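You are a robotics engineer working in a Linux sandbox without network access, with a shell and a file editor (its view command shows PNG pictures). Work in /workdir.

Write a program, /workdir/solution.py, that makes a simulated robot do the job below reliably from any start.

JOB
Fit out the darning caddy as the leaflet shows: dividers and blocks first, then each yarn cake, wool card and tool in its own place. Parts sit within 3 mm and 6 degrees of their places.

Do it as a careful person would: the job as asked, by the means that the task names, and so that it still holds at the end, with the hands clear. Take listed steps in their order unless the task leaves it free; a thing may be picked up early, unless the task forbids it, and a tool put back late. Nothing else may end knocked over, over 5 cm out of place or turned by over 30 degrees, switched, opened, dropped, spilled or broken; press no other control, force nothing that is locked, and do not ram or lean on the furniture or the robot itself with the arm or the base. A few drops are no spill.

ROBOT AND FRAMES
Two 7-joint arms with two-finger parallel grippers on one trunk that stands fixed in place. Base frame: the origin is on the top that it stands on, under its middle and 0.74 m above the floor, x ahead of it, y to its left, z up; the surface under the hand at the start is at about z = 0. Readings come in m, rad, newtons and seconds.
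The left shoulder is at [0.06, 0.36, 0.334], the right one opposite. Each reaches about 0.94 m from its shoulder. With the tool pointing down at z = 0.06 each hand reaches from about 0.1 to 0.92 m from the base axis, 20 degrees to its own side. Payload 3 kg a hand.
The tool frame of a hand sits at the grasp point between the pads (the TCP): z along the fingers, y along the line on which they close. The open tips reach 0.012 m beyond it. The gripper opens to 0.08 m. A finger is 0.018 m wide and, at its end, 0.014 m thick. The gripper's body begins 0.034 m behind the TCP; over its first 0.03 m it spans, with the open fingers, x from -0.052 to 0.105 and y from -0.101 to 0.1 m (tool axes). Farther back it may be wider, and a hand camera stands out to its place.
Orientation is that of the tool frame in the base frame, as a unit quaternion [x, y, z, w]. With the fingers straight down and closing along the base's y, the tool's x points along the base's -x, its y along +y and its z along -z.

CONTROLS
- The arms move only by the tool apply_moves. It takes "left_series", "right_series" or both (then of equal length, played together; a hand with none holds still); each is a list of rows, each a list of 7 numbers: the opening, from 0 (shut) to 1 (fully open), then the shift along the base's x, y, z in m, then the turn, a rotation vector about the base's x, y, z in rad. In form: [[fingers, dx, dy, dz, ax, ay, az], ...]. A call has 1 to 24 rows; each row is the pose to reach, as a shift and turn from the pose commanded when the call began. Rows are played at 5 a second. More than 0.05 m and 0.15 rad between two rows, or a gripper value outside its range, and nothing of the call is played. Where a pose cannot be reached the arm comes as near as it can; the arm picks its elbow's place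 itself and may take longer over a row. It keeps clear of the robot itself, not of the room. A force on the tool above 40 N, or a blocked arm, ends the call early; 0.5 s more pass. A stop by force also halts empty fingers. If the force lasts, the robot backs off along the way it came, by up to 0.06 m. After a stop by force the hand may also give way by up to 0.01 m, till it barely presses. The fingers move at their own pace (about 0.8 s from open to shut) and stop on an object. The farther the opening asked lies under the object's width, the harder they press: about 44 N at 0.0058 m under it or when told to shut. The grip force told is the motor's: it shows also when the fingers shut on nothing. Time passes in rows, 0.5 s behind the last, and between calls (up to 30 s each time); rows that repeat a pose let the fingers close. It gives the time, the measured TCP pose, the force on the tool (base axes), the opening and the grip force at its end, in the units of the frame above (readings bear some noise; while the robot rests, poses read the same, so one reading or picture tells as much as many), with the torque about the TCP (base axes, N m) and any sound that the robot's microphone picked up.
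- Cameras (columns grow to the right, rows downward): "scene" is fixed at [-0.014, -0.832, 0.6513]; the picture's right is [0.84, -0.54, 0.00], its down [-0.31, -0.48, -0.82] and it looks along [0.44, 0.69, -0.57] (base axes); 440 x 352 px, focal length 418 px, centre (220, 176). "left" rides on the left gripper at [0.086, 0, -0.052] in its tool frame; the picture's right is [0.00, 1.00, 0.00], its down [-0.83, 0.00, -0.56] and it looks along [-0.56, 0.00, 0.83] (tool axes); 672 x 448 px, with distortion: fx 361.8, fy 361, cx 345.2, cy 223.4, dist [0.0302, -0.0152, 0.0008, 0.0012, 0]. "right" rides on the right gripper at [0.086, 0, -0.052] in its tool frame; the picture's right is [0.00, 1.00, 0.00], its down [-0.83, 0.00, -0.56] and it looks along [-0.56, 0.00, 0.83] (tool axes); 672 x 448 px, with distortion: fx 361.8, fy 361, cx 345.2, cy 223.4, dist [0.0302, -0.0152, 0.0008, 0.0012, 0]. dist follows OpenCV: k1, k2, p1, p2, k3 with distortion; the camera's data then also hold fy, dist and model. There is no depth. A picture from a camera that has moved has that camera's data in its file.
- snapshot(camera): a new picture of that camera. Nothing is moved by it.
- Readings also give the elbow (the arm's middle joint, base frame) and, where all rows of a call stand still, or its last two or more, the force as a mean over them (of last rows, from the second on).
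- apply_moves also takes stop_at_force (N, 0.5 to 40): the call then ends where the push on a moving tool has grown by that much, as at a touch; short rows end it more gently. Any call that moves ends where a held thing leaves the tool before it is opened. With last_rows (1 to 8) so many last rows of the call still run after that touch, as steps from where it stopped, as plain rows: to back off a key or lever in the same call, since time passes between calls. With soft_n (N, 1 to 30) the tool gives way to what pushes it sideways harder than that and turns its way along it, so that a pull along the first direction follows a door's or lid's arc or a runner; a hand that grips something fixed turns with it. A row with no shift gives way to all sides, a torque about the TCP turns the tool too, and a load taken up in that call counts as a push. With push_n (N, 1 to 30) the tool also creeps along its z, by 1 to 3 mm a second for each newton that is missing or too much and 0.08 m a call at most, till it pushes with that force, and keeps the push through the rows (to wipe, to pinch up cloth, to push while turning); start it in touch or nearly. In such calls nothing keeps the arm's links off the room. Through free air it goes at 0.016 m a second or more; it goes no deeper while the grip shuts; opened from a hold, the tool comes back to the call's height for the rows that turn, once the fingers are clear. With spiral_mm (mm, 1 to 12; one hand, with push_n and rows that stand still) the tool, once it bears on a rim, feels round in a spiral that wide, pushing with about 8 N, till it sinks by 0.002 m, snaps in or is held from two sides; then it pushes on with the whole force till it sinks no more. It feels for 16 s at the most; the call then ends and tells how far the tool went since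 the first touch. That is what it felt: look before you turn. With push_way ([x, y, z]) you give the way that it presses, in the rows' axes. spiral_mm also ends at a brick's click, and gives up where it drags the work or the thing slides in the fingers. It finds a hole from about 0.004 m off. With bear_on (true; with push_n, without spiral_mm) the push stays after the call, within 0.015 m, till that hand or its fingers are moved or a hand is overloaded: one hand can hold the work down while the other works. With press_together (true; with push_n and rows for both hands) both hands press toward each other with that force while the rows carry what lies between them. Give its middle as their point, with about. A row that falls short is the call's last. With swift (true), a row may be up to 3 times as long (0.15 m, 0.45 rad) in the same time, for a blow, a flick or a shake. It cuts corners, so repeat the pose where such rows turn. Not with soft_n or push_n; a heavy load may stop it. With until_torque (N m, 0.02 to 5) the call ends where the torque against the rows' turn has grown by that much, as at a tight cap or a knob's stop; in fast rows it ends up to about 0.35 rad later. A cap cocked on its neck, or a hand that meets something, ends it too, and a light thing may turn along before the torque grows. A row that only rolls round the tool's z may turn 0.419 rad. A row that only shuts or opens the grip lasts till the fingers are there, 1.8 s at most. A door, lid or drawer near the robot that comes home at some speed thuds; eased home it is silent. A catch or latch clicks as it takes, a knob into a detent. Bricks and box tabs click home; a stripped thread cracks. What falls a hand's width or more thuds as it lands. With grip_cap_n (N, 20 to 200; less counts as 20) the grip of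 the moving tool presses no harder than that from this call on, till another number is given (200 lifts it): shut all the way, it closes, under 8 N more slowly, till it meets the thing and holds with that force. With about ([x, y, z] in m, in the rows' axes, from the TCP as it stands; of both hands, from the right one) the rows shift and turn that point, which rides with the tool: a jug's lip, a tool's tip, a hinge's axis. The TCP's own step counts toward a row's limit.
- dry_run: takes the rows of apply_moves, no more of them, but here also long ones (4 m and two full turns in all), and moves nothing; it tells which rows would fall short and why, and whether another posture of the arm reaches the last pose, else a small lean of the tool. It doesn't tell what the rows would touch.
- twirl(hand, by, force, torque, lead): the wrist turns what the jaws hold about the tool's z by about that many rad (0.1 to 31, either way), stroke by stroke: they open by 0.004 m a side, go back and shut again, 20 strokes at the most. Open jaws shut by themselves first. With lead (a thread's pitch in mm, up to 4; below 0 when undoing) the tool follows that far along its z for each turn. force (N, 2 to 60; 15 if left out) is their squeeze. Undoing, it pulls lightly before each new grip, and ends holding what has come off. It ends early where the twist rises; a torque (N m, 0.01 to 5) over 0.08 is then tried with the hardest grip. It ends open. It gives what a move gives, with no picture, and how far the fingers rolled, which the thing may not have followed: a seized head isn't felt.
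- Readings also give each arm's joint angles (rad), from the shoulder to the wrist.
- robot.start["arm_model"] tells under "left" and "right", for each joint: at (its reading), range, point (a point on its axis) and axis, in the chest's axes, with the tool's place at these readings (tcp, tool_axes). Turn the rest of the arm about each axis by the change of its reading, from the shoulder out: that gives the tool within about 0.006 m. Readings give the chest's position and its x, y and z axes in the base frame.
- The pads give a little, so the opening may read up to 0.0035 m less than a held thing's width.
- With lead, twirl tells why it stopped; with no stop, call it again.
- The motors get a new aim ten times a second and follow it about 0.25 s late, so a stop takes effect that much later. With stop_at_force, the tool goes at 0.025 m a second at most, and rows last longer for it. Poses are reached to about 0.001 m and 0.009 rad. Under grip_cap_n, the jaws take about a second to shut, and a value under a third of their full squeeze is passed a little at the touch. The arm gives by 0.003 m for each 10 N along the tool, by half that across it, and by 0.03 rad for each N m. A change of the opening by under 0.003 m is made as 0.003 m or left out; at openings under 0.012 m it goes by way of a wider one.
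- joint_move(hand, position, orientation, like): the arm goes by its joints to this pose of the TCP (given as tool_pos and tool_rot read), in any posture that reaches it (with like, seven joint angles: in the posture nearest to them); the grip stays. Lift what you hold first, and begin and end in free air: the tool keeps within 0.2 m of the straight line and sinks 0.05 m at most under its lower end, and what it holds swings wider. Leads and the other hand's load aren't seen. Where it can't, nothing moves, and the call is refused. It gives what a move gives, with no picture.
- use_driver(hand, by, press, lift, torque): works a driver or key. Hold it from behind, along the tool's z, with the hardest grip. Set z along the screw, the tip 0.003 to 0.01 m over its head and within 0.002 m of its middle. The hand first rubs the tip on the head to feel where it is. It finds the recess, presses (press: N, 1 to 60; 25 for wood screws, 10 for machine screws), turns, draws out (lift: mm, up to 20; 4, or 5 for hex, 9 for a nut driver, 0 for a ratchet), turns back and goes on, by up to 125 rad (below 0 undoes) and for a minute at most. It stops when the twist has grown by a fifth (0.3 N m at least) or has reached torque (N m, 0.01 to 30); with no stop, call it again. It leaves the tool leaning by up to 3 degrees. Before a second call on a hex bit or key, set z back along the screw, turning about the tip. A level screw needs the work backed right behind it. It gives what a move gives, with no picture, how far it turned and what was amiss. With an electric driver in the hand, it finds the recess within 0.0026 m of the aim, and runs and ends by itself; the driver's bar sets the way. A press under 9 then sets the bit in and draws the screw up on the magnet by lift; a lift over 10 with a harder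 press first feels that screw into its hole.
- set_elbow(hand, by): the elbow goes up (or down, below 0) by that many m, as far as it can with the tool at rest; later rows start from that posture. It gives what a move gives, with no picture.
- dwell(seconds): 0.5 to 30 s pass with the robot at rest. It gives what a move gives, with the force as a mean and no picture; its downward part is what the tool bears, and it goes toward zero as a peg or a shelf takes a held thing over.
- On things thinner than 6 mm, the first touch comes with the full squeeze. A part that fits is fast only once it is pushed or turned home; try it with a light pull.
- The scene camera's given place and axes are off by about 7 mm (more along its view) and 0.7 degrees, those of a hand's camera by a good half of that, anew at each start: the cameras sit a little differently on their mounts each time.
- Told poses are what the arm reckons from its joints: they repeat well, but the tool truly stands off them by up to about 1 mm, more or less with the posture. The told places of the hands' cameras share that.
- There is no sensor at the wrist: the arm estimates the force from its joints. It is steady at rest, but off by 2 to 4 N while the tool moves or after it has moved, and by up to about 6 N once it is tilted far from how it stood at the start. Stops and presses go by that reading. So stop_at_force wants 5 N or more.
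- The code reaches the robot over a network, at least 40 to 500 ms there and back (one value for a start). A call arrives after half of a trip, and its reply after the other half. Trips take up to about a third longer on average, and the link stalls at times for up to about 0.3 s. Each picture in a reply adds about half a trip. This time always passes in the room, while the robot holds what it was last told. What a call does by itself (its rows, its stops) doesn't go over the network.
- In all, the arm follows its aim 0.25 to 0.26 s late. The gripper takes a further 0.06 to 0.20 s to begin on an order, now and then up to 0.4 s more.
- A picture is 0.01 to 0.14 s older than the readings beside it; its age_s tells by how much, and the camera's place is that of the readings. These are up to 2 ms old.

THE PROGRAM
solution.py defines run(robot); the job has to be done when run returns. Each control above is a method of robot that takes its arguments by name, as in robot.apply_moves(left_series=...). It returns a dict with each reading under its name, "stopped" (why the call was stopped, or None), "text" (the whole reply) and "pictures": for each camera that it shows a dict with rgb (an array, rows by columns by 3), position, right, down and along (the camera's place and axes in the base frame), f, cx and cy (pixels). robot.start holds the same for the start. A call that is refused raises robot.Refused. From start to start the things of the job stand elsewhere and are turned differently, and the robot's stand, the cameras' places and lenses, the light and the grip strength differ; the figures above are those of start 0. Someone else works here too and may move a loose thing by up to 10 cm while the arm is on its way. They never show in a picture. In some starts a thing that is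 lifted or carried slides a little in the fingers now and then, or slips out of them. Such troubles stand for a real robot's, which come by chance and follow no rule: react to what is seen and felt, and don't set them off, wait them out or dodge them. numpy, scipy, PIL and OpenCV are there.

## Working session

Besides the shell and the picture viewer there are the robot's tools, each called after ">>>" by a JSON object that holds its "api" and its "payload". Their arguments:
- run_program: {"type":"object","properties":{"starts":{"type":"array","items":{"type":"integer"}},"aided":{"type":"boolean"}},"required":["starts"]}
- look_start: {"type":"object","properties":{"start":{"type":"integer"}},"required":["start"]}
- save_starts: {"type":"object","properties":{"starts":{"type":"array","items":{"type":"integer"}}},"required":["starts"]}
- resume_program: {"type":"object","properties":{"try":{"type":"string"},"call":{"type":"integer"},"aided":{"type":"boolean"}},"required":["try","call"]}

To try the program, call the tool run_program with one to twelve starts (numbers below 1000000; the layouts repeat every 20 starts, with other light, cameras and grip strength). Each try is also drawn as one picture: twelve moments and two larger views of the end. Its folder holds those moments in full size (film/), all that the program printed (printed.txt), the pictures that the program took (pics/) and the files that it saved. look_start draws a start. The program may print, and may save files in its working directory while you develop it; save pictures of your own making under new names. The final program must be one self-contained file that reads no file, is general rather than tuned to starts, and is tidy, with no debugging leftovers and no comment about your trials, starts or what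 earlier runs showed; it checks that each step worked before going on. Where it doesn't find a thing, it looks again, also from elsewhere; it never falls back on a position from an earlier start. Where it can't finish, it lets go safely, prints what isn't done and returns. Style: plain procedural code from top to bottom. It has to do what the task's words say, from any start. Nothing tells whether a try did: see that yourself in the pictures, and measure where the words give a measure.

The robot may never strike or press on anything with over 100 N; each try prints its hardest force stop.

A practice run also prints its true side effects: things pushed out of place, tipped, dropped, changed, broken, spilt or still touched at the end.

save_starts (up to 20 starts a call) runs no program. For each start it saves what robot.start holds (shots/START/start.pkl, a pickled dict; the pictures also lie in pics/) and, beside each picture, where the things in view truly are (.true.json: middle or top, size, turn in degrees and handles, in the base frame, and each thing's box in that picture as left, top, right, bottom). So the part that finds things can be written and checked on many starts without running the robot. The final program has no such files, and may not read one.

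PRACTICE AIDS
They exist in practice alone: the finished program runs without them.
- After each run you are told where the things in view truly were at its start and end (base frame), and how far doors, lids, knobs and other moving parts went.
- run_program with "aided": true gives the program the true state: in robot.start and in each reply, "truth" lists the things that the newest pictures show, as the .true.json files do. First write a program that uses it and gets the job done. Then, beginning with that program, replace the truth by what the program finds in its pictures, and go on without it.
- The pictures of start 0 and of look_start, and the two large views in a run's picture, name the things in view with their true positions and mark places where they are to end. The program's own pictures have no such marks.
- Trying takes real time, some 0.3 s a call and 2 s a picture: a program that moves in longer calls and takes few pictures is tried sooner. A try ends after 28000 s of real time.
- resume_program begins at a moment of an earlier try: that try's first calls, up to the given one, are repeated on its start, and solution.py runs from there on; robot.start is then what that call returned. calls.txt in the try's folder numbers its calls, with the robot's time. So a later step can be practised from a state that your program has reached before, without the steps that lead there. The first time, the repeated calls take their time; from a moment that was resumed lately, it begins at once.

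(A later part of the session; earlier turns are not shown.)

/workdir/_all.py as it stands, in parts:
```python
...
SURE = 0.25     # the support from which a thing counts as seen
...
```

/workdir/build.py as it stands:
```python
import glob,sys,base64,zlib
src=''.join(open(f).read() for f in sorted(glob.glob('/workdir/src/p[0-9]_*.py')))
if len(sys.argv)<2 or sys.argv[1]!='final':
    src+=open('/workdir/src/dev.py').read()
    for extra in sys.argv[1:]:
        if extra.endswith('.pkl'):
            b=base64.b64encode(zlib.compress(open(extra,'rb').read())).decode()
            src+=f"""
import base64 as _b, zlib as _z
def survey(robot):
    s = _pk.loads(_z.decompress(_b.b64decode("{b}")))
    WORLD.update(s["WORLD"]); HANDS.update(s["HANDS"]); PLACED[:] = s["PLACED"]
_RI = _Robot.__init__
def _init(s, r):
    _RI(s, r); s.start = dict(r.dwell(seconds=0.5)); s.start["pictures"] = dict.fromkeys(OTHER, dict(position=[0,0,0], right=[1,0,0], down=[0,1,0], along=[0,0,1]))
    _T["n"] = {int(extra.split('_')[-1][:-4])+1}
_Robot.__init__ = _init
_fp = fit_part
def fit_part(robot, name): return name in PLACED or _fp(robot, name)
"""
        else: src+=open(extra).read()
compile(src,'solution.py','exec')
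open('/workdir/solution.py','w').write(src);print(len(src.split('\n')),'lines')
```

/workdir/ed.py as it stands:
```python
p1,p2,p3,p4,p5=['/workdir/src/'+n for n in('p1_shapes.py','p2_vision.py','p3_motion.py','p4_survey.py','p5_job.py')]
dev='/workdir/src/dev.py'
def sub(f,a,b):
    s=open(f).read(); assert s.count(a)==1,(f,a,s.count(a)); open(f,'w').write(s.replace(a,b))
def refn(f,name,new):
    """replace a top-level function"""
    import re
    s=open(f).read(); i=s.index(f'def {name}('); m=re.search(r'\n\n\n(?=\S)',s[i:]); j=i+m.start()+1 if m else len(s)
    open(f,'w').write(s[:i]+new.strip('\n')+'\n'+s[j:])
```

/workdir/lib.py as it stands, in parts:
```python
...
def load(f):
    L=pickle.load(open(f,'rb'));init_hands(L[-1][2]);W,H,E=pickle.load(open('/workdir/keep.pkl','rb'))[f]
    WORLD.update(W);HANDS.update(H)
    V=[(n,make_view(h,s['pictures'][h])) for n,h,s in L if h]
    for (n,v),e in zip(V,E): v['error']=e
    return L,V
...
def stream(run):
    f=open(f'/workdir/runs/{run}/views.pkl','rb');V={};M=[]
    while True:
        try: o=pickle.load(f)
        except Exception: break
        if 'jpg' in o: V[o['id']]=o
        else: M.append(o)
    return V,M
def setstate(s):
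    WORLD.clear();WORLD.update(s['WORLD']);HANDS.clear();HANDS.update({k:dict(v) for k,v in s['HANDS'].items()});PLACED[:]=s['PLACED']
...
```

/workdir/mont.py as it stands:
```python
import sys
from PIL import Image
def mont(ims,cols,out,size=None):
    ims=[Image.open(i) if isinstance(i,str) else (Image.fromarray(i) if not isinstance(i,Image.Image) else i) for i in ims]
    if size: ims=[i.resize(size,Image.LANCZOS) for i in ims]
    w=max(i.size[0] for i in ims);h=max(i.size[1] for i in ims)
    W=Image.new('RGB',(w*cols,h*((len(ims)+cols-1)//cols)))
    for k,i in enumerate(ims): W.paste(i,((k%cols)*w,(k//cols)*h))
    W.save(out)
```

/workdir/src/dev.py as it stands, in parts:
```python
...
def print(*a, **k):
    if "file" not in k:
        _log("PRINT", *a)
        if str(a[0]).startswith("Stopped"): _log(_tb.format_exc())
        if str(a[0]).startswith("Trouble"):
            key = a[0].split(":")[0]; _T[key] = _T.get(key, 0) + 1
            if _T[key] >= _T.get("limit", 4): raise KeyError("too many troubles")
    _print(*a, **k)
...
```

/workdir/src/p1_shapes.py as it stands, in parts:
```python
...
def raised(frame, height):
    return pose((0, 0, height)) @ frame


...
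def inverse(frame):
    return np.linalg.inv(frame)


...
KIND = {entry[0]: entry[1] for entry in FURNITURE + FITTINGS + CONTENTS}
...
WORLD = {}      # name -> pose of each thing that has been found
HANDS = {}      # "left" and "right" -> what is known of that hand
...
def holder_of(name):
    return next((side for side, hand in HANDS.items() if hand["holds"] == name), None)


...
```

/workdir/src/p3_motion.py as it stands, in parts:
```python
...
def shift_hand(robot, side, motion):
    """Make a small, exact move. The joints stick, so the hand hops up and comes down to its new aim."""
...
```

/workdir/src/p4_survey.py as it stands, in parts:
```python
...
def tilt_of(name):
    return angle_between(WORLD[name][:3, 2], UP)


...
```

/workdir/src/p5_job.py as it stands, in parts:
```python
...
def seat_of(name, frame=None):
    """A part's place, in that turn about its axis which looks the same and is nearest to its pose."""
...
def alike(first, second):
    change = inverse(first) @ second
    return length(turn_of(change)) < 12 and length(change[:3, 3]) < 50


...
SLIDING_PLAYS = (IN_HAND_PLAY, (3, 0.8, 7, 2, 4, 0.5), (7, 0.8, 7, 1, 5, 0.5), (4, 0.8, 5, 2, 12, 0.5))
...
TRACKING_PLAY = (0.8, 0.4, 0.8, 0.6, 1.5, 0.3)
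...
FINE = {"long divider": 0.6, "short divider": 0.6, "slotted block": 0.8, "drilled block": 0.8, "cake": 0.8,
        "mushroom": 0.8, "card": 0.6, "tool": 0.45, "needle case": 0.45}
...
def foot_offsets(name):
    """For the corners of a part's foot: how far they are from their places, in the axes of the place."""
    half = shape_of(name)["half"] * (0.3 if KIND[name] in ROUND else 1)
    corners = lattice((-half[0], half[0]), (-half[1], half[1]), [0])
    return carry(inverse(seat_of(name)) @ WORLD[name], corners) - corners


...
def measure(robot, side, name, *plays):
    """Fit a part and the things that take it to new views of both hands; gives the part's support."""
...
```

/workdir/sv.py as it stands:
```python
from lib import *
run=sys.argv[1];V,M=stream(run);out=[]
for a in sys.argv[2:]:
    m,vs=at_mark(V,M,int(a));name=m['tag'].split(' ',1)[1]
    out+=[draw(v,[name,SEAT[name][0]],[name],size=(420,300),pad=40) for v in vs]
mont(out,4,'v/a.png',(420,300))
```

```bash
cd /workdir && cat > c7.py <<'E'
from lib import *
for run,name in [(r,'crochet hook') for r in sys.argv[1:]]:
    V,M=stream(run);print(run)
    for m in M:
        if m['tag']=='measure '+name:
            setstate(m);s=holder_of(name)
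            if not s: continue
            h=HANDS[s];T=h['tool'];P=WORLD[name]
            print(m['ids'][0],s[0],'tcp',T[:3,3].round(1),'toolz',np.degrees(-T[:2,2]).round(1),'aim',h['aim'][:3,3].round(1),np.degrees(-h['aim'][:2,2]).round(1),'part',P[:3,3].round(1),np.degrees(P[:2,2]).round(1),'seat',seat_of(name)[:2,3].round(1))
E
python3 c7.py 049_start211 049_start215 049_start210; python3 sv.py 049_start211 168 170 176 188
```

```text
049_start211
168 r tcp [309.3  22.6 140.4] toolz [-0.  -0.2] aim [309.7  23.3 140.2] [-0.  -0.1] part [309.3  22.8  82. ] [ 0.8 -1.2] seat [309.9  23.3]
170 r tcp [309.6  24.3 123.2] toolz [-0.5  1. ] aim [309.8  25.1 122.7] [-0.5  0.9] part [310.   24.5  65. ] [ 0.3 -1.1] seat [309.7  23.4]
172 r tcp [309.4  24.5 122.5] toolz [-1.   1.9] aim [309.3  24.9 122. ] [-0.7  1.9] part [310.4  24.7  64.5] [-0.4 -1.1] seat [310.2  23.3]
174 r tcp [309.6  23.5 122.4] toolz [-0.5  2.9] aim [309.5  24.4 122. ] [-0.2  2.8] part [310.4  24.3  64.7] [-0.1 -1.5] seat [310.2  23.3]
176 r tcp [309.2  24.3 122. ] toolz [0.1 4.1] aim [309.6  24.8 121.7] [0.  4.2] part [309.9  24.   64.5] [-0.1 -0.9] seat [310.   23.1]
178 r tcp [309.1  24.3 116.1] toolz [0.1 4.1] aim [309.6  24.8 115.6] [0.  4.2] part [310.1  24.2  58.6] [-0.4 -1. ] seat [310.1  23.2]
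180 r tcp [309.2  24.2 111.4] toolz [0. 4.] aim [309.2  24.6 109.2] [-0.   4.2] part [310.2  24.4  53.9] [-0.6 -1.6] seat [310.   23.2]
182 r tcp [309.2  24.7 111.9] toolz [-0.1  4.1] aim [309.4  24.8 109.5] [0.  4.2] part [310.3  24.9  54.5] [-0.7 -1.6] seat [310.1  23.3]
184 r tcp [308.8  23.8 140.3] toolz [-0.1  4.5] aim [309.4  24.2 141. ] [0.  3.9] part [309.7  23.7  80.7] [-0.9 -2.5] seat [309.9  23.2]
186 r tcp [310.4  26.  124.5] toolz [1.2 6.7] aim [310.5  25.7 124.6] [1.4 6.4] part [310.3  24.8  64.9] [ 0.1 -1.4] seat [310.   23.3]
188 r tcp [310.3  26.1 123.8] toolz [1.2 8. ] aim [310.2  25.5 124. ] [1.5 7.7] part [310.6  24.4  64.7] [-0.1 -1.1] seat [310.1  23.1]
049_start215
180 r tcp [308.8 -75.3 139.8] toolz [3.6 9.1] aim [308.4 -75.3 139.8] [3.4 9.1] part [307.6 -75.4  81.7] [0.2 0.5] seat [308.8 -74.9]
182 r tcp [310.  -75.2 122.6] toolz [3.  8.2] aim [309.6 -75.1 122.3] [3.1 8.2] part [309.8 -74.1  65.1] [-0.5 -0.6] seat [308.9 -74.9]
184 r tcp [309.5 -75.2 120.9] toolz [3.6 8.7] aim [309.  -75.4 121.2] [3.5 8.7] part [308.3 -74.3  63.5] [ 0.  -0.5] seat [308.5 -74.9]
186 r tcp [309.3 -75.6 121.1] toolz [3.2 8.9] aim [309.1 -75.7 121.5] [3.3 9. ] part [308.5 -75.8  63.5] [-0.3  0.4] seat [308.7 -74.7]
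188 r tcp [309.9 -74.9 121.9] toolz [3.6 8.4] aim [309.4 -75.2 121.8] [3.5 8.4] part [309.1 -73.7  64.4] [-0.3 -1. ] seat [308.8 -74.8]
190 r tcp [309.8 -75.  115.3] toolz [3.6 8.4] aim [309.4 -75.2 115.2] [3.5 8.4] part [309.1 -73.6  57.8] [-0.4 -1.3] seat [308.6 -74.7]
049_start210
172 r tcp [311.1  24.7 140.9] toolz [ 0.6 -0. ] aim [311.1  24.7 140.3] [0.3 0.2] part [310.8  22.   83.3] [1.3 0.2] seat [310.7  24.6]
174 r tcp [309.4  27.9 122.8] toolz [0.  0.2] aim [309.2  27.4 122.2] [-0.3  0.4] part [309.8  24.8  65.8] [0.5 1. ] seat [310.6  24.4]
176 r tcp [310.3  26.7 120.9] toolz [-0.6 -0.6] aim [309.8  26.1 120.6] [-0.5 -0.5] part [310.6  25.8  63.4] [ 0.3 -1. ] seat [310.3  24.5]
178 r tcp [309.9  26.1 121.4] toolz [-0.6  0.5] aim [309.5  25.9 121.2] [-0.6  0.5] part [310.6  23.6  64.4] [-0.1  0.4] seat [310.3  24.4]
180 r tcp [309.4  26.5 121.2] toolz [-0.4  0.1] aim [309.5  26.4 121. ] [-0.2  0.3] part [310.2  24.9  64.3] [ 0.  -0.5] seat [310.6  24.5]
182 r tcp [309.8  26.7 115.1] toolz [-0.4  0.1] aim [309.5  26.4 115. ] [-0.2  0.3] part [310.2  25.5  58. ] [ 0.3 -1. ] seat [310.5  24.6]
```

View /workdir/v/a.png

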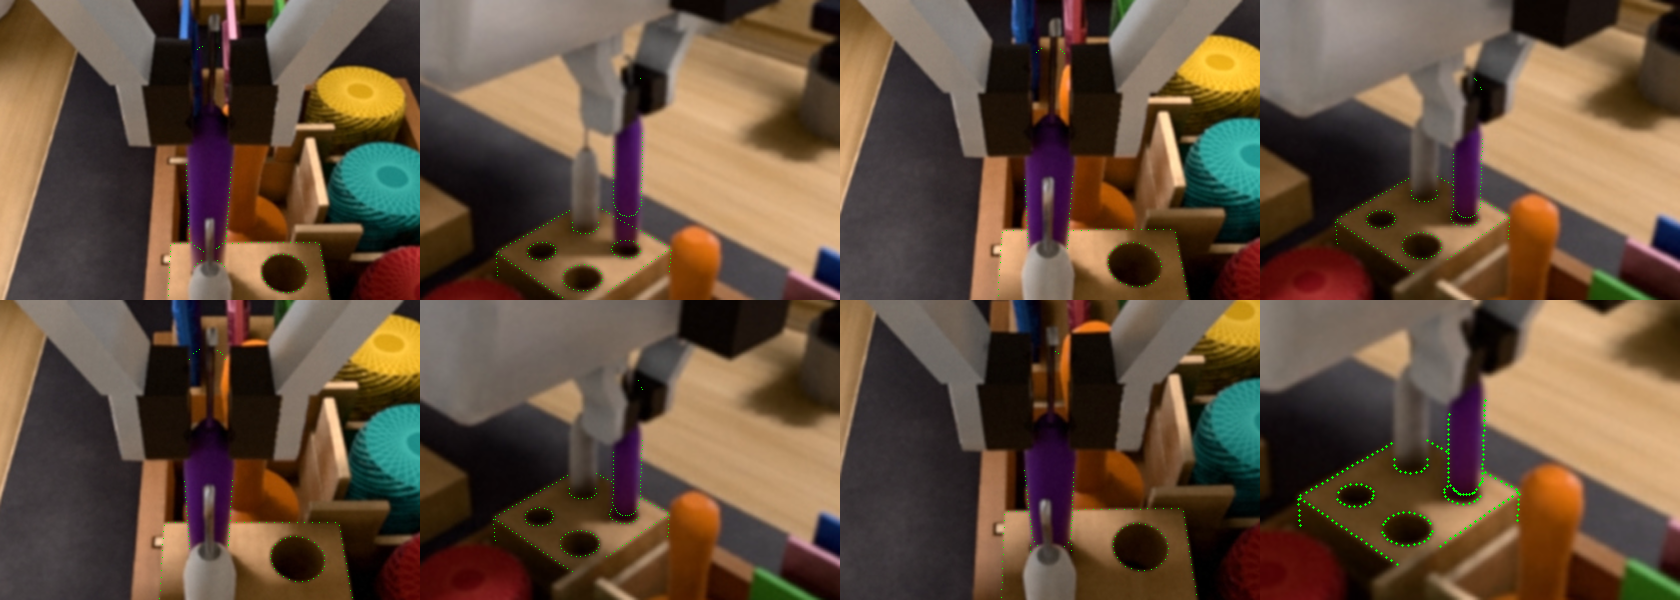

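```bash
cd /workdir && python3 - <<'E'
from ed import *
refn(p5,'line_up','''
def line_up(robot, side, name, height):
    """Hold a part right over its place, at a height; tells whether it is near enough to go on.

    A tool that is nearly upright is only shifted, for it may pivot between the pads.
    """
    for _ in range(4):
        goal = raised(seat_of(name), height)
        if KIND[name] in ("tool", "needle case") and tilt_of(name) < 1.6:
            goal[:3, :3] = WORLD[name][:3, :3]
        shift_hand(robot, side, goal @ inverse(WORLD[name]))
        if measure(robot, side, name, TRACKING_PLAY, *SLIDING_PLAYS[:2]) < 0.4 * SURE:
            raise RuntimeError(f"the {name} is not to be seen in the fingers")
        offsets = foot_offsets(name)
        if not alike(goal, WORLD[name]):
            return False
        if np.abs(offsets[:, :2]).max() < FINE[KIND[name]] and np.ptp(offsets[:, 2]) < 1.5:
            break
    return np.abs(offsets[:, :2]).max() < 2.5
''')
E
python3 build.py
```

```text
2222 lines
```

>>> {"api": "run_program", "payload": {"starts": [220,221,222,223,225,226,233,238]}}

```text
start 220: the program ran to its end; ended at 1158 s after 666 calls; force stops 0; side effects: none; picture: runs/050_start220/film.png
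truly, at the start (base frame, m): long divider middle [0.378, 0.21, 0.039], turned -90.0 degrees; short divider middle [0.34, 0.21, 0.038], turned -90.0 degrees; short divider middle [0.302, 0.21, 0.038], turned -90.0 degrees; yarn cake middle [0.524, 0.213, 0.033], turned 123.0 degrees; yarn cake middle [0.533, 0.333, 0.033], turned 70.0 degrees; yarn cake middle [0.509, 0.042, 0.033], turned -94.0 degrees; slotted block middle [0.5, -0.03, 0.031], turned -90.0 degrees; drilled block middle [0.505, -0.155, 0.031], turned -134.0 degrees; small darning mushroom middle [0.372, -0.526, 0.051], turned 39.0 degrees; darning wool card middle [0.473, -0.401, 0.044], turned -90.0 degrees; darning wool card middle [0.473, -0.269, 0.044], turned -90.0 degrees; darning wool card middle [0.473, -0.335, 0.044], turned -90.0 degrees; short loom pick middle [0.345, -0.386, 0.058], turned -90.0 degrees; short crochet hook middle [0.345, -0.254, 0.058], turned -90.0 degrees; latch hook middle [0.345, -0.342, 0.058], turned -90.0 degrees; needle case middle [0.345, -0.298, 0.05], turned -90.0 degrees
truly, at the end (base frame, m): long divider middle [0.355, -0.081, 0.043], turned -90.0 degrees; short divider middle [0.355, -0.11, 0.042], turned 0.0 degrees; short divider middle [0.355, -0.05, 0.042], turned 0.0 degrees; yarn cake middle [0.386, -0.021, 0.041], turned 50.0 degrees; yarn cake middle [0.387, -0.08, 0.041], turned -57.0 degrees; yarn cake middle [0.386, -0.14, 0.041], turned -33.0 degrees; slotted block middle [0.323, -0.021, 0.039], turned -89.0 degrees; drilled block middle [0.324, -0.139, 0.039], turned -90.0 degrees; small darning mushroom middle [0.324, -0.08, 0.059], turned -163.0 degrees; darning wool card middle [0.302, -0.021, 0.072], turned -89.0 degrees; darning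 wool card middle [0.321, -0.02, 0.072], turned -89.0 degrees; darning wool card middle [0.343, -0.021, 0.072], turned -89.0 degrees; short loom pick middle [0.337, -0.152, 0.08], turned -90.0 degrees; short crochet hook middle [0.31, -0.126, 0.08], turned -90.0 degrees; latch hook middle [0.31, -0.152, 0.08], turned -90.0 degrees; needle case middle [0.338, -0.126, 0.072], turned -90.0 degrees
All parts are in their places.

start 221: the program ran to its end; ended at 1461 s after 802 calls; force stops 0; side effects: none; picture: runs/050_start221/film.png
truly, at the start (base frame, m): long divider middle [0.328, 0.26, 0.039], turned -90.0 degrees; short divider middle [0.29, 0.26, 0.038], turned -90.0 degrees; short divider middle [0.252, 0.26, 0.038], turned -90.0 degrees; yarn cake middle [0.433, 0.214, 0.033], turned 90.0 degrees; yarn cake middle [0.38, 0.375, 0.033], turned -131.0 degrees; yarn cake middle [0.425, 0.15, 0.033], turned -90.0 degrees; slotted block middle [0.445, 0.063, 0.031], turned 41.0 degrees; drilled block middle [0.454, -0.123, 0.031], turned -171.0 degrees; small darning mushroom middle [0.393, -0.427, 0.051], turned 132.0 degrees; darning wool card middle [0.423, -0.351, 0.044], turned -90.0 degrees; darning wool card middle [0.423, -0.219, 0.044], turned -90.0 degrees; darning wool card middle [0.423, -0.285, 0.044], turned -90.0 degrees; short loom pick middle [0.295, -0.336, 0.058], turned -90.0 degrees; short crochet hook middle [0.295, -0.204, 0.058], turned -90.0 degrees; latch hook middle [0.295, -0.292, 0.058], turned -90.0 degrees; needle case middle [0.295, -0.248, 0.05], turned -90.0 degrees
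truly, at the end (base frame, m): long divider middle [0.304, -0.03, 0.043], turned -90.0 degrees; short divider middle [0.305, -0.059, 0.042], turned -180.0 degrees; short divider middle [0.305, 0.0, 0.042], turned -180.0 degrees; yarn cake middle [0.335, 0.03, 0.041], turned 10.0 degrees; yarn cake middle [0.337, -0.03, 0.041], turned 57.0 degrees; yarn cake middle [0.338, -0.089, 0.041], turned -52.0 degrees; slotted block middle [0.272, 0.031, 0.039], turned 91.0 degrees; drilled block middle [0.273, -0.091, 0.039], turned -90.0 degrees; small darning mushroom middle [0.273, -0.03, 0.059], turned -58.0 degrees; darning wool card middle [0.251, 0.031, 0.072], turned -89.0 degrees; darning wool card middle [0.273, 0.03, 0.072], turned -89.0 degrees; darning wool card middle [0.289, 0.03, 0.072], turned -89.0 degrees; short loom pick middle [0.288, -0.104, 0.08], turned -81.0 degrees; short crochet hook middle [0.259, -0.078, 0.08], turned -90.0 degrees; latch hook middle [0.259, -0.104, 0.08], turned -90.0 degrees; needle case middle [0.287, -0.078, 0.072], turned -90.0 degrees
Trouble with the drilled block: the drilled block slipped out of the fingers.
All parts are in their places.

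start 222: the program ran to its end; ended at 1358 s after 748 calls; force stops 0; side effects: none; picture: runs/050_start222/film.png
truly, at the start (base frame, m): long divider middle [0.328, 0.26, 0.039], turned -90.0 degrees; short divider middle [0.29, 0.26, 0.038], turned -90.0 degrees; short divider middle [0.252, 0.26, 0.038], turned -90.0 degrees; yarn cake middle [0.484, 0.305, 0.033], turned 158.0 degrees; yarn cake middle [0.49, 0.381, 0.033], turned -18.0 degrees; yarn cake middle [0.41, 0.143, 0.033], turned -112.0 degrees; slotted block middle [0.422, 0.056, 0.031], turned -83.0 degrees; drilled block middle [0.452, -0.127, 0.031], turned -144.0 degrees; small darning mushroom middle [0.382, -0.438, 0.051], turned 100.0 degrees; darning wool card middle [0.423, -0.351, 0.044], turned -90.0 degrees; darning wool card middle [0.423, -0.219, 0.044], turned -90.0 degrees; darning wool card middle [0.423, -0.285, 0.044], turned -90.0 degrees; short loom pick middle [0.295, -0.336, 0.058], turned -90.0 degrees; short crochet hook middle [0.295, -0.204, 0.058], turned -90.0 degrees; latch hook middle [0.295, -0.292, 0.058], turned -90.0 degrees; needle case middle [0.295, -0.248, 0.05], turned -90.0 degrees
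truly, at the end (base frame, m): long divider middle [0.305, -0.03, 0.043], turned -90.0 degrees; short divider middle [0.305, 0.0, 0.042], turned 180.0 degrees; short divider middle [0.305, -0.06, 0.042], turned 0.0 degrees; yarn cake middle [0.336, 0.03, 0.041], turned 68.0 degrees; yarn cake middle [0.337, -0.03, 0.041], turned -145.0 degrees; yarn cake middle [0.338, -0.09, 0.041], turned -75.0 degrees; slotted block middle [0.273, 0.03, 0.039], turned -90.0 degrees; drilled block middle [0.273, -0.091, 0.039], turned -90.0 degrees; small darning mushroom middle [0.273, -0.03, 0.059], turned -117.0 degrees; darning wool card middle [0.253, 0.03, 0.072], turned -90.0 degrees; darning wool card middle [0.272, 0.031, 0.072], turned -91.0 degrees; darning wool card middle [0.291, 0.03, 0.072], turned -90.0 degrees; short loom pick middle [0.287, -0.104, 0.08], turned -90.0 degrees; short crochet hook middle [0.259, -0.078, 0.08], turned -90.0 degrees; latch hook middle [0.258, -0.104, 0.08], turned -90.0 degrees; needle case middle [0.286, -0.078, 0.072], turned -90.0 degrees
All parts are in their places.

start 223: the program ran to its end; ended at 1599 s after 817 calls; force stops 0; side effects: none; picture: runs/050_start223/film.png
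truly, at the start (base frame, m): long divider middle [0.378, 0.36, 0.039], turned -90.0 degrees; short divider middle [0.34, 0.36, 0.038], turned -90.0 degrees; short divider middle [0.302, 0.36, 0.038], turned -90.0 degrees; yarn cake middle [0.555, 0.321, 0.033], turned 91.0 degrees; yarn cake middle [0.551, 0.444, 0.033], turned 167.0 degrees; yarn cake middle [0.473, 0.22, 0.033], turned 91.0 degrees; slotted block middle [0.511, 0.102, 0.031], turned 164.0 degrees; drilled block middle [0.489, 0.012, 0.031], turned 21.0 degrees; small darning mushroom middle [0.642, -0.204, 0.017], turned 68.0 degrees; darning wool card middle [0.473, -0.251, 0.044], turned -90.0 degrees; darning wool card middle [0.473, -0.119, 0.044], turned -90.0 degrees; darning wool card middle [0.473, -0.185, 0.044], turned -90.0 degrees; short loom pick middle [0.345, -0.236, 0.058], turned -90.0 degrees; short crochet hook middle [0.345, -0.104, 0.058], turned -90.0 degrees; latch hook middle [0.345, -0.192, 0.058], turned -90.0 degrees; needle case middle [0.345, -0.148, 0.05], turned -90.0 degrees
truly, at the end (base frame, m): long divider middle [0.355, 0.07, 0.043], turned -90.0 degrees; short divider middle [0.355, 0.04, 0.042], turned 180.0 degrees; short divider middle [0.355, 0.1, 0.042], turned -180.0 degrees; yarn cake middle [0.387, 0.129, 0.041], turned -6.0 degrees; yarn cake middle [0.387, 0.07, 0.041], turned -170.0 degrees; yarn cake middle [0.387, 0.01, 0.041], turned 112.0 degrees; slotted block middle [0.323, 0.129, 0.039], turned -90.0 degrees; drilled block middle [0.322, 0.011, 0.039], turned -90.0 degrees; small darning mushroom middle [0.324, 0.07, 0.059], turned -51.0 degrees; darning wool card middle [0.304, 0.129, 0.072], turned -90.0 degrees; darning wool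 card middle [0.322, 0.129, 0.072], turned -90.0 degrees; darning wool card middle [0.341, 0.129, 0.072], turned -90.0 degrees; short loom pick middle [0.336, -0.002, 0.08], turned -90.0 degrees; short crochet hook middle [0.309, 0.024, 0.08], turned -90.0 degrees; latch hook middle [0.309, -0.002, 0.08], turned -90.0 degrees; needle case middle [0.337, 0.024, 0.072], turned -90.0 degrees
All parts are in their places.

start 225: the program ran to its end; ended at 1350 s after 742 calls; force stops 0; side effects: none; picture: runs/050_start225/film.png
truly, at the start (base frame, m): long divider middle [0.328, 0.26, 0.039], turned -90.0 degrees; short divider middle [0.29, 0.26, 0.038], turned -90.0 degrees; short divider middle [0.252, 0.26, 0.038], turned -90.0 degrees; yarn cake middle [0.501, 0.347, 0.033], turned 156.0 degrees; yarn cake middle [0.401, 0.398, 0.033], turned -17.0 degrees; yarn cake middle [0.423, 0.054, 0.033], turned 108.0 degrees; slotted block middle [0.455, -0.04, 0.031], turned 86.0 degrees; drilled block middle [0.472, -0.135, 0.031], turned 0.0 degrees; small darning mushroom middle [0.336, -0.506, 0.044], turned 40.0 degrees; darning wool card middle [0.423, -0.351, 0.044], turned -90.0 degrees; darning wool card middle [0.423, -0.219, 0.044], turned -90.0 degrees; darning wool card middle [0.423, -0.285, 0.044], turned -90.0 degrees; short loom pick middle [0.295, -0.336, 0.058], turned -90.0 degrees; short crochet hook middle [0.295, -0.204, 0.058], turned -90.0 degrees; latch hook middle [0.295, -0.292, 0.058], turned -90.0 degrees; needle case middle [0.295, -0.248, 0.05], turned -90.0 degrees
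truly, at the end (base frame, m): long divider middle [0.305, -0.03, 0.043], turned -90.0 degrees; short divider middle [0.304, 0.0, 0.042], turned 180.0 degrees; short divider middle [0.305, -0.06, 0.042], turned 0.0 degrees; yarn cake middle [0.336, 0.029, 0.041], turned 59.0 degrees; yarn cake middle [0.337, -0.03, 0.041], turned -129.0 degrees; yarn cake middle [0.337, -0.09, 0.041], turned -163.0 degrees; slotted block middle [0.272, 0.03, 0.039], turned 90.0 degrees; drilled block middle [0.274, -0.091, 0.039], turned -90.0 degrees; small darning mushroom middle [0.272, -0.03, 0.059], turned -157.0 degrees; darning wool card middle [0.255, 0.031, 0.072], turned -90.0 degrees; darning wool card middle [0.274, 0.03, 0.072], turned -90.0 degrees; darning wool card middle [0.29, 0.03, 0.072], turned -90.0 degrees; short loom pick middle [0.288, -0.104, 0.08], turned -90.0 degrees; short crochet hook middle [0.26, -0.078, 0.08], turned -90.0 degrees; latch hook middle [0.26, -0.104, 0.08], turned -91.0 degrees; needle case middle [0.288, -0.078, 0.072], turned -90.0 degrees
All parts are in their places.

start 226: the program ran to its end; ended at 1294 s after 692 calls; force stops 0; side effects: none; picture: runs/050_start226/film.png
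truly, at the start (base frame, m): long divider middle [0.328, 0.26, 0.039], turned -90.0 degrees; short divider middle [0.29, 0.26, 0.038], turned -90.0 degrees; short divider middle [0.252, 0.26, 0.038], turned -90.0 degrees; yarn cake middle [0.511, 0.341, 0.033], turned -88.0 degrees; yarn cake middle [0.502, 0.262, 0.033], turned 103.0 degrees; yarn cake middle [0.37, 0.119, 0.033], turned 118.0 degrees; slotted block middle [0.454, 0.074, 0.031], turned 146.0 degrees; drilled block middle [0.45, -0.08, 0.031], turned -90.0 degrees; small darning mushroom middle [0.297, -0.543, 0.042], turned -27.0 degrees; darning wool card middle [0.423, -0.351, 0.044], turned -90.0 degrees; darning wool card middle [0.423, -0.219, 0.044], turned -90.0 degrees; darning wool card middle [0.423, -0.285, 0.044], turned -90.0 degrees; short loom pick middle [0.295, -0.336, 0.058], turned -90.0 degrees; short crochet hook middle [0.295, -0.204, 0.058], turned -90.0 degrees; latch hook middle [0.295, -0.292, 0.058], turned -90.0 degrees; needle case middle [0.295, -0.248, 0.05], turned -90.0 degrees
truly, at the end (base frame, m): long divider middle [0.305, -0.03, 0.043], turned -90.0 degrees; short divider middle [0.305, 0.0, 0.042], turned 180.0 degrees; short divider middle [0.305, -0.06, 0.042], turned 0.0 degrees; yarn cake middle [0.337, 0.03, 0.041], turned 175.0 degrees; yarn cake middle [0.336, -0.029, 0.041], turned -9.0 degrees; yarn cake middle [0.337, -0.091, 0.041], turned 163.0 degrees; slotted block middle [0.273, 0.03, 0.039], turned 90.0 degrees; drilled block middle [0.273, -0.09, 0.039], turned -90.0 degrees; small darning mushroom middle [0.273, -0.03, 0.059], turned 170.0 degrees; darning wool card middle [0.253, 0.03, 0.072], turned -90.0 degrees; darning wool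 card middle [0.271, 0.029, 0.072], turned -90.0 degrees; darning wool card middle [0.29, 0.03, 0.072], turned -90.0 degrees; short loom pick middle [0.287, -0.103, 0.08], turned -90.0 degrees; short crochet hook middle [0.259, -0.078, 0.08], turned -90.0 degrees; latch hook middle [0.259, -0.103, 0.08], turned -91.0 degrees; needle case middle [0.287, -0.077, 0.072], turned -90.0 degrees
All parts are in their places.

start 233: the program ran to its end; ended at 1548 s after 705 calls; force stops 0; side effects: none; picture: runs/050_start233/film.png
truly, at the start (base frame, m): long divider middle [0.378, 0.31, 0.039], turned -90.0 degrees; short divider middle [0.34, 0.31, 0.038], turned -90.0 degrees; short divider middle [0.302, 0.31, 0.038], turned -90.0 degrees; yarn cake middle [0.508, 0.278, 0.033], turned 150.0 degrees; yarn cake middle [0.5, 0.384, 0.033], turned 38.0 degrees; yarn cake middle [0.494, 0.195, 0.033], turned 59.0 degrees; slotted block middle [0.488, 0.106, 0.031], turned -32.0 degrees; drilled block middle [0.509, -0.055, 0.031], turned 76.0 degrees; small darning mushroom middle [0.443, -0.42, 0.051], turned -26.0 degrees; darning wool card middle [0.473, -0.301, 0.044], turned -90.0 degrees; darning wool card middle [0.473, -0.169, 0.044], turned -90.0 degrees; darning wool card middle [0.473, -0.235, 0.044], turned -90.0 degrees; short loom pick middle [0.345, -0.286, 0.058], turned -90.0 degrees; short crochet hook middle [0.345, -0.154, 0.058], turned -90.0 degrees; latch hook middle [0.345, -0.242, 0.058], turned -90.0 degrees; needle case middle [0.345, -0.198, 0.05], turned -90.0 degrees
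truly, at the end (base frame, m): long divider middle [0.355, 0.02, 0.043], turned -90.0 degrees; short divider middle [0.356, -0.01, 0.042], turned 0.0 degrees; short divider middle [0.354, 0.05, 0.042], turned 180.0 degrees; yarn cake middle [0.387, 0.079, 0.041], turned 68.0 degrees; yarn cake middle [0.387, 0.02, 0.041], turned -89.0 degrees; yarn cake middle [0.387, -0.04, 0.041], turned 89.0 degrees; slotted block middle [0.323, 0.08, 0.039], turned -90.0 degrees; drilled block middle [0.323, -0.04, 0.039], turned -90.0 degrees; small darning mushroom middle [0.324, 0.021, 0.059], turned 118.0 degrees; darning wool card middle [0.303, 0.079, 0.072], turned -90.0 degrees; darning wool card middle [0.324, 0.079, 0.072], turned -90.0 degrees; darning wool card middle [0.343, 0.079, 0.072], turned -90.0 degrees; short loom pick middle [0.338, -0.053, 0.08], turned -90.0 degrees; short crochet hook middle [0.309, -0.027, 0.08], turned -91.0 degrees; latch hook middle [0.31, -0.053, 0.08], turned -91.0 degrees; needle case middle [0.337, -0.028, 0.072], turned -90.0 degrees
All parts are in their places.

start 238: the program ran to its end; ended at 1172 s after 689 calls; force stops 0; side effects: none; picture: runs/050_start238/film.png
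truly, at the start (base frame, m): long divider middle [0.378, 0.21, 0.039], turned -90.0 degrees; short divider middle [0.34, 0.21, 0.038], turned -90.0 degrees; short divider middle [0.302, 0.21, 0.038], turned -90.0 degrees; yarn cake middle [0.521, 0.243, 0.033], turned 129.0 degrees; yarn cake middle [0.454, 0.36, 0.033], turned -91.0 degrees; yarn cake middle [0.5, 0.112, 0.033], turned -173.0 degrees; slotted block middle [0.535, 0.011, 0.031], turned 180.0 degrees; drilled block middle [0.504, -0.16, 0.031], turned -178.0 degrees; small darning mushroom middle [0.442, -0.523, 0.051], turned -135.0 degrees; darning wool card middle [0.473, -0.401, 0.044], turned -90.0 degrees; darning wool card middle [0.473, -0.269, 0.044], turned -90.0 degrees; darning wool card middle [0.473, -0.335, 0.044], turned -90.0 degrees; short loom pick middle [0.345, -0.386, 0.058], turned -90.0 degrees; short crochet hook middle [0.345, -0.254, 0.058], turned -90.0 degrees; latch hook middle [0.345, -0.342, 0.058], turned -90.0 degrees; needle case middle [0.345, -0.298, 0.05], turned -90.0 degrees
truly, at the end (base frame, m): long divider middle [0.355, -0.08, 0.043], turned -90.0 degrees; short divider middle [0.355, -0.11, 0.042], turned 0.0 degrees; short divider middle [0.355, -0.05, 0.042], turned -180.0 degrees; yarn cake middle [0.386, -0.02, 0.041], turned 47.0 degrees; yarn cake middle [0.387, -0.08, 0.041], turned 164.0 degrees; yarn cake middle [0.387, -0.139, 0.041], turned -120.0 degrees; slotted block middle [0.323, -0.02, 0.039], turned -90.0 degrees; drilled block middle [0.324, -0.139, 0.039], turned -90.0 degrees; small darning mushroom middle [0.322, -0.08, 0.059], turned 15.0 degrees; darning wool card middle [0.302, -0.02, 0.072], turned -90.0 degrees; darning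 wool card middle [0.324, -0.02, 0.072], turned -90.0 degrees; darning wool card middle [0.34, -0.02, 0.072], turned -90.0 degrees; short loom pick middle [0.338, -0.152, 0.08], turned -90.0 degrees; short crochet hook middle [0.31, -0.126, 0.08], turned -90.0 degrees; latch hook middle [0.31, -0.152, 0.08], turned -90.0 degrees; needle case middle [0.338, -0.126, 0.072], turned -90.0 degrees
All parts are in their places.
```

```bash
cd /workdir && ls start0/pics shots | head -30; f=$(ls shots/0/pics/*scene*.true.json 2>/dev/null || find shots -name "*scene*.true.json" | head -1); python3 -c "
import json,sys
d=json.load(open('$f'));print(str(d)[:1500])"; ls runs/050_start221/film; python3 - <<'E'
from PIL import Image
im=Image.open('/workdir/runs/050_start221/film.png');print(im.size)
E
sed -n '/PART slotted block/,/DONE slotted/p;/PART blue card/,/DONE green/p' runs/050_start221/trace.txt | grep -E "meas|sunk|PART" | cut -c1-200
```

```text
shots:
0
1
10
11
12
13
14
15
16
17
18
19
2
3
4
5
6
7
8
9

start0/pics:
000_left.json
000_left.png
000_right.json
000_right.png
000_scene.json
000_scene.png
{'time_s': 0.0, 'things': [{'name': 'long divider', 'centre': [0.378, 0.21, 0.039], 'size': [0.183, 0.004, 0.052], 'yaw': -90.0, 'tilt': 0, 'foot_top_z': [0.013, 0.065], 'box': [127, 127, 154, 162]}, {'name': 'short divider', 'centre': [0.34, 0.21, 0.038], 'size': [0.131, 0.004, 0.05], 'yaw': -90.0, 'tilt': 0, 'foot_top_z': [0.013, 0.063], 'box': [118, 133, 138, 161]}, {'name': 'short divider', 'centre': [0.302, 0.21, 0.038], 'size': [0.131, 0.004, 0.05], 'yaw': -90.0, 'tilt': 0, 'foot_top_z': [0.013, 0.063], 'box': [106, 137, 125, 165]}, {'name': 'yarn cake', 'centre': [0.524, 0.213, 0.033], 'size': [0.049, 0.049, 0.048], 'yaw': 123.0, 'tilt': 0, 'foot_top_z': [0.009, 0.057],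 'box': [174, 120, 190, 139]}, {'name': 'yarn cake', 'centre': [0.533, 0.333, 0.033], 'size': [0.049, 0.049, 0.048], 'yaw': 70.0, 'tilt': 0, 'foot_top_z': [0.009, 0.057], 'box': [160, 105, 175, 124]}, {'name': 'yarn cake', 'centre': [0.509, 0.042, 0.033], 'size': [0.049, 0.049, 0.048], 'yaw': -94.0, 'tilt': 0, 'foot_top_z': [0.009, 0.057], 'box': [198, 144, 215, 166]}, {'name': 'slotted block', 'centre': [0.5, -0.03, 0.031], 'size': [0.054, 0.058, 0.044], 'yaw': -90.0, 'tilt': 0, 'foot_top_z': [0.009, 0.053], 'box': [203, 154, 232, 183]}, {'name': 'drilled block', 'centre': [0.505, -0.155, 0.031], 'size': [0.054, 0.058, 0.044], 'yaw': -134.0, 'tilt': 0, 'foot_top_z': [0.009, 0.053], 'box': [233, 177, 260, 206]}, {'name': 'small darning mushroom', 'centre': [0.372, -0.526, 0.051], 'size': [0.05, 0.05, 0.0
00_0s.png
01_39s.png
02_82s.png
03_155s.png
04_216s.png
05_297s.png
06_416s.png
07_624s.png
08_906s.png
09_1061s.png
10_1250s.png
11_1461s.png
(1280, 1000)
[173 302s] PART slotted block
[198 349s]   meas v52 s=0.85 dx=0.12 dy=[0.11, -0.07] z=[71.7, 71.7] tilt=0.0 F=[0.6, 0.7, 1.0] lag=[0.5, 0.1, -0.6] op=58.1 cad=[304.7, -30.5, 9.2],0.00 gr=[-0.6, -0.0, 43.6]
[203 355s]   meas v54 s=0.86 dx=-0.57 dy=[0.29, 0.22] z=[52.4, 52.4] tilt=0.0 F=[-0.2, 1.0, 0.7] lag=[0.1, -0.4, -0.4] op=58.1 cad=[304.6, -30.3, 9.1],-0.04 gr=[-0.6, 0.4, 44.0]
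[207 359s]   meas v56 s=0.86 dx=-0.47 dy=[0.04, 0.01] z=[47.6, 47.6] tilt=0.0 F=[0.3, 0.1, -0.7] lag=[0.0, -0.0, -0.1] op=58.1 cad=[304.8, -30.2, 9.1],-0.08 gr=[-0.4, 0.4, 43.7]
[209 366s]   sunk True 0 0.5 F [0.7, 0.8, 4.3]
[215 372s]   meas v58 s=0.89 dx=0.44 dy=[-0.3, -0.33] z=[0.5, 0.2] tilt=0.2 F=[1.1, 1.2, -0.1] lag=[-0.3, -0.2, -0.5] op=72.2 cad=[304.8, -30.2, 9.2],-0.07
[466 897s] PART blue card
[482 920s]   meas v132 s=0.63 dx=0.59 dy=[1.08, 0.36] z=[44.4, 44.0] tilt=0.7 F=[0.4, 0.5, 0.4] lag=[-0.4, -0.2, -0.0] op=2.0 cad=[305.6, -29.4, 9.2],0.45 gr=[-0.7, -1.1, 61.8]
[487 927s]   meas v134 s=0.64 dx=0.37 dy=[0.68, 0.74] z=[22.8, 23.0] tilt=0.4 F=[-0.3, -0.5, -0.1] lag=[0.3, -0.1, 0.8] op=2.0 cad=[305.7, -29.6, 9.1],0.38 gr=[-0.9, -1.3, 62.2]
[491 931s]   meas v136 s=0.64 dx=-0.25 dy=[-0.61, -0.35] z=[23.1, 23.2] tilt=0.2 F=[0.7, 0.2, 0.2] lag=[-0.2, 0.4, 0.8] op=2.0 cad=[305.7, -29.4, 8.9],0.36 gr=[-0.8, -1.3, 62.3]
[495 936s]   meas v138 s=0.64 dx=1.02 dy=[-0.23, -0.42] z=[22.1, 22.3] tilt=0.3 F=[0.4, 0.7, -0.1] lag=[-0.6, -0.4, 0.0] op=2.0 cad=[305.7, -29.5, 8.9],0.35 gr=[-0.8, -1.4, 62.3]
[499 940s]   meas v140 s=0.64 dx=-0.20 dy=[0.01, -0.21] z=[23.9, 23.7] tilt=0.2 F=[0.1, -0.1, 0.0] lag=[-0.5, -0.5, 0.9] op=2.0 cad=[305.8, -29.6, 9.0],0.37 gr=[-0.7, -1.5, 62.4]
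[503 945s]   meas v142 s=0.58 dx=-0.06 dy=[0.05, -0.16] z=[17.3, 17.0] tilt=0.3 F=[-0.3, 0.5, -0.1] lag=[-0.4, -0.6, 0.9] op=2.0 cad=[305.7, -29.7, 9.0],0.37 gr=[-1.0, -1.5, 62.2]
[509 956s]   meas v144 s=0.41 dx=-0.10 dy=[-0.36, -0.6] z=[6.6, 6.6] tilt=0.5 F=[1.0, 0.6, 4.9] lag=[-0.2, 0.1, 1.8] op=2.0 cad=[305.7, -29.5, 9.0],0.35 gr=[-1.0, -1.4, 62.0]
[515 966s]   meas v146 s=0.41 dx=0.26 dy=[-0.98, -0.99] z=[6.8, 6.7] tilt=0.8 F=[-0.2, -0.2, 5.6] lag=[0.0, 0.5, 1.8] op=2.0 cad=[305.6, -29.5, 9.1],0.33 gr=[-1.1, -1.2, 61.6]
[516 969s]   sunk False 0 6.8 F [-0.8, 0.3, 1.6]
[520 974s]   meas v148 s=0.62 dx=0.61 dy=[0.37, 0.01] z=[35.9, 35.6] tilt=0.6 F=[1.4, -0.2, -0.2] lag=[-0.2, -1.2, -0.2] op=2.0 cad=[305.8, -29.4, 9.0],0.40 gr=[-1.1, -1.0, 67.7]
[525 979s]   meas v150 s=0.63 dx=-0.09 dy=[0.05, 0.26] z=[23.0, 22.9] tilt=0.3 F=[0.4, 0.9, 0.4] lag=[0.4, -1.1, -0.1] op=2.0 cad=[305.7, -29.5, 8.9],0.37 gr=[-0.9, -0.8, 67.8]
[529 984s]   meas v152 s=0.56 dx=-0.18 dy=[-0.21, -0.02] z=[16.8, 16.8] tilt=0.2 F=[0.8, 1.4, -0.1] lag=[-0.0, -0.9, -0.2] op=2.0 cad=[305.6, -29.6, 9.3],0.35 gr=[-1.0, -0.6, 67.5]
[530 988s]   sunk True 0 0.8 F [0.4, -1.3, 2.1]
[536 993s]   meas v154 s=0.75 dx=1.05 dy=[-0.02, -0.14] z=[-0.9, -0.1] tilt=2.2 F=[0.6, -0.8, -0.6] lag=[-0.7, -0.9, -0.5] op=16.8 cad=[305.7, -29.3, 9.1],0.39
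[536 993s] PART pink card
[558 1032s]   meas v159 s=0.64 dx=1.65 dy=[0.51, 0.64] z=[43.4, 43.4] tilt=0.1 F=[-1.3, 0.8, 0.0] lag=[-0.4, -1.3, -0.5] op=2.0 cad=[306.0, -29.4, 9.0],0.34 gr=[-0.3, -1.3, 62.3]
[563 1038s]   meas v161 s=0.59 dx=0.38 dy=[0.41, 0.47] z=[23.0, 22.9] tilt=0.1 F=[0.1, 0.5, 0.2] lag=[-0.0, -0.8, -0.2] op=2.0 cad=[305.7, -29.3, 8.8],0.31 gr=[-0.7, -1.4, 62.1]
[567 1043s]   meas v163 s=0.51 dx=0.16 dy=[0.26, 0.31] z=[17.5, 17.4] tilt=0.1 F=[0.4, -0.7, -0.1] lag=[-0.1, -0.7, 0.2] op=2.0 cad=[305.8, -29.4, 9.0],0.31 gr=[-0.8, -1.4, 61.9]
[568 1045s]   sunk True 12 11.8 F [0.5, 0.3, -1.0]
[574 1051s]   meas v165 s=0.59 dx=-0.52 dy=[-0.65, -0.74] z=[0.2, 0.0] tilt=0.3 F=[-0.2, 0.0, -0.4] lag=[0.1, -0.4, -0.4] op=17.2 cad=[305.8, -29.3, 9.1],0.34
[574 1051s] PART green card
[596 1093s]   meas v170 s=0.66 dx=0.38 dy=[0.57, 0.66] z=[44.1, 43.4] tilt=1.0 F=[0.0, 0.3, -0.4] lag=[-0.2, -0.3, -0.4] op=2.0 cad=[306.0, -29.5, 9.0],0.32 gr=[-1.3, -1.4, 62.0]
[601 1100s]   meas v172 s=0.59 dx=-0.40 dy=[-0.08, 0.1] z=[23.1, 23.2] tilt=0.1 F=[0.3, 0.7, 0.4] lag=[0.1, -0.4, -0.3] op=2.0 cad=[305.9, -29.4, 8.9],0.31 gr=[-1.2, -1.4, 62.4]
[605 1106s]   meas v174 s=0.53 dx=0.11 dy=[0.21, 0.37] z=[17.4, 17.9] tilt=0.6 F=[0.2, -0.2, -0.1] lag=[0.8, -0.4, 0.0] op=2.0 cad=[305.7, -29.4, 9.0],0.29 gr=[-1.0, -1.0, 62.0]
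[606 1108s]   sunk True 12 11.7 F [-0.4, 0.7, -0.8]
[612 1114s]   meas v176 s=0.64 dx=-0.89 dy=[-1.62, -1.74] z=[0.7, -0.1] tilt=5.5 F=[0.3, 0.6, -1.4] lag=[-0.6, -0.4, -0.0] op=17.2 cad=[305.9, -29.4, 9.1],0.35
```

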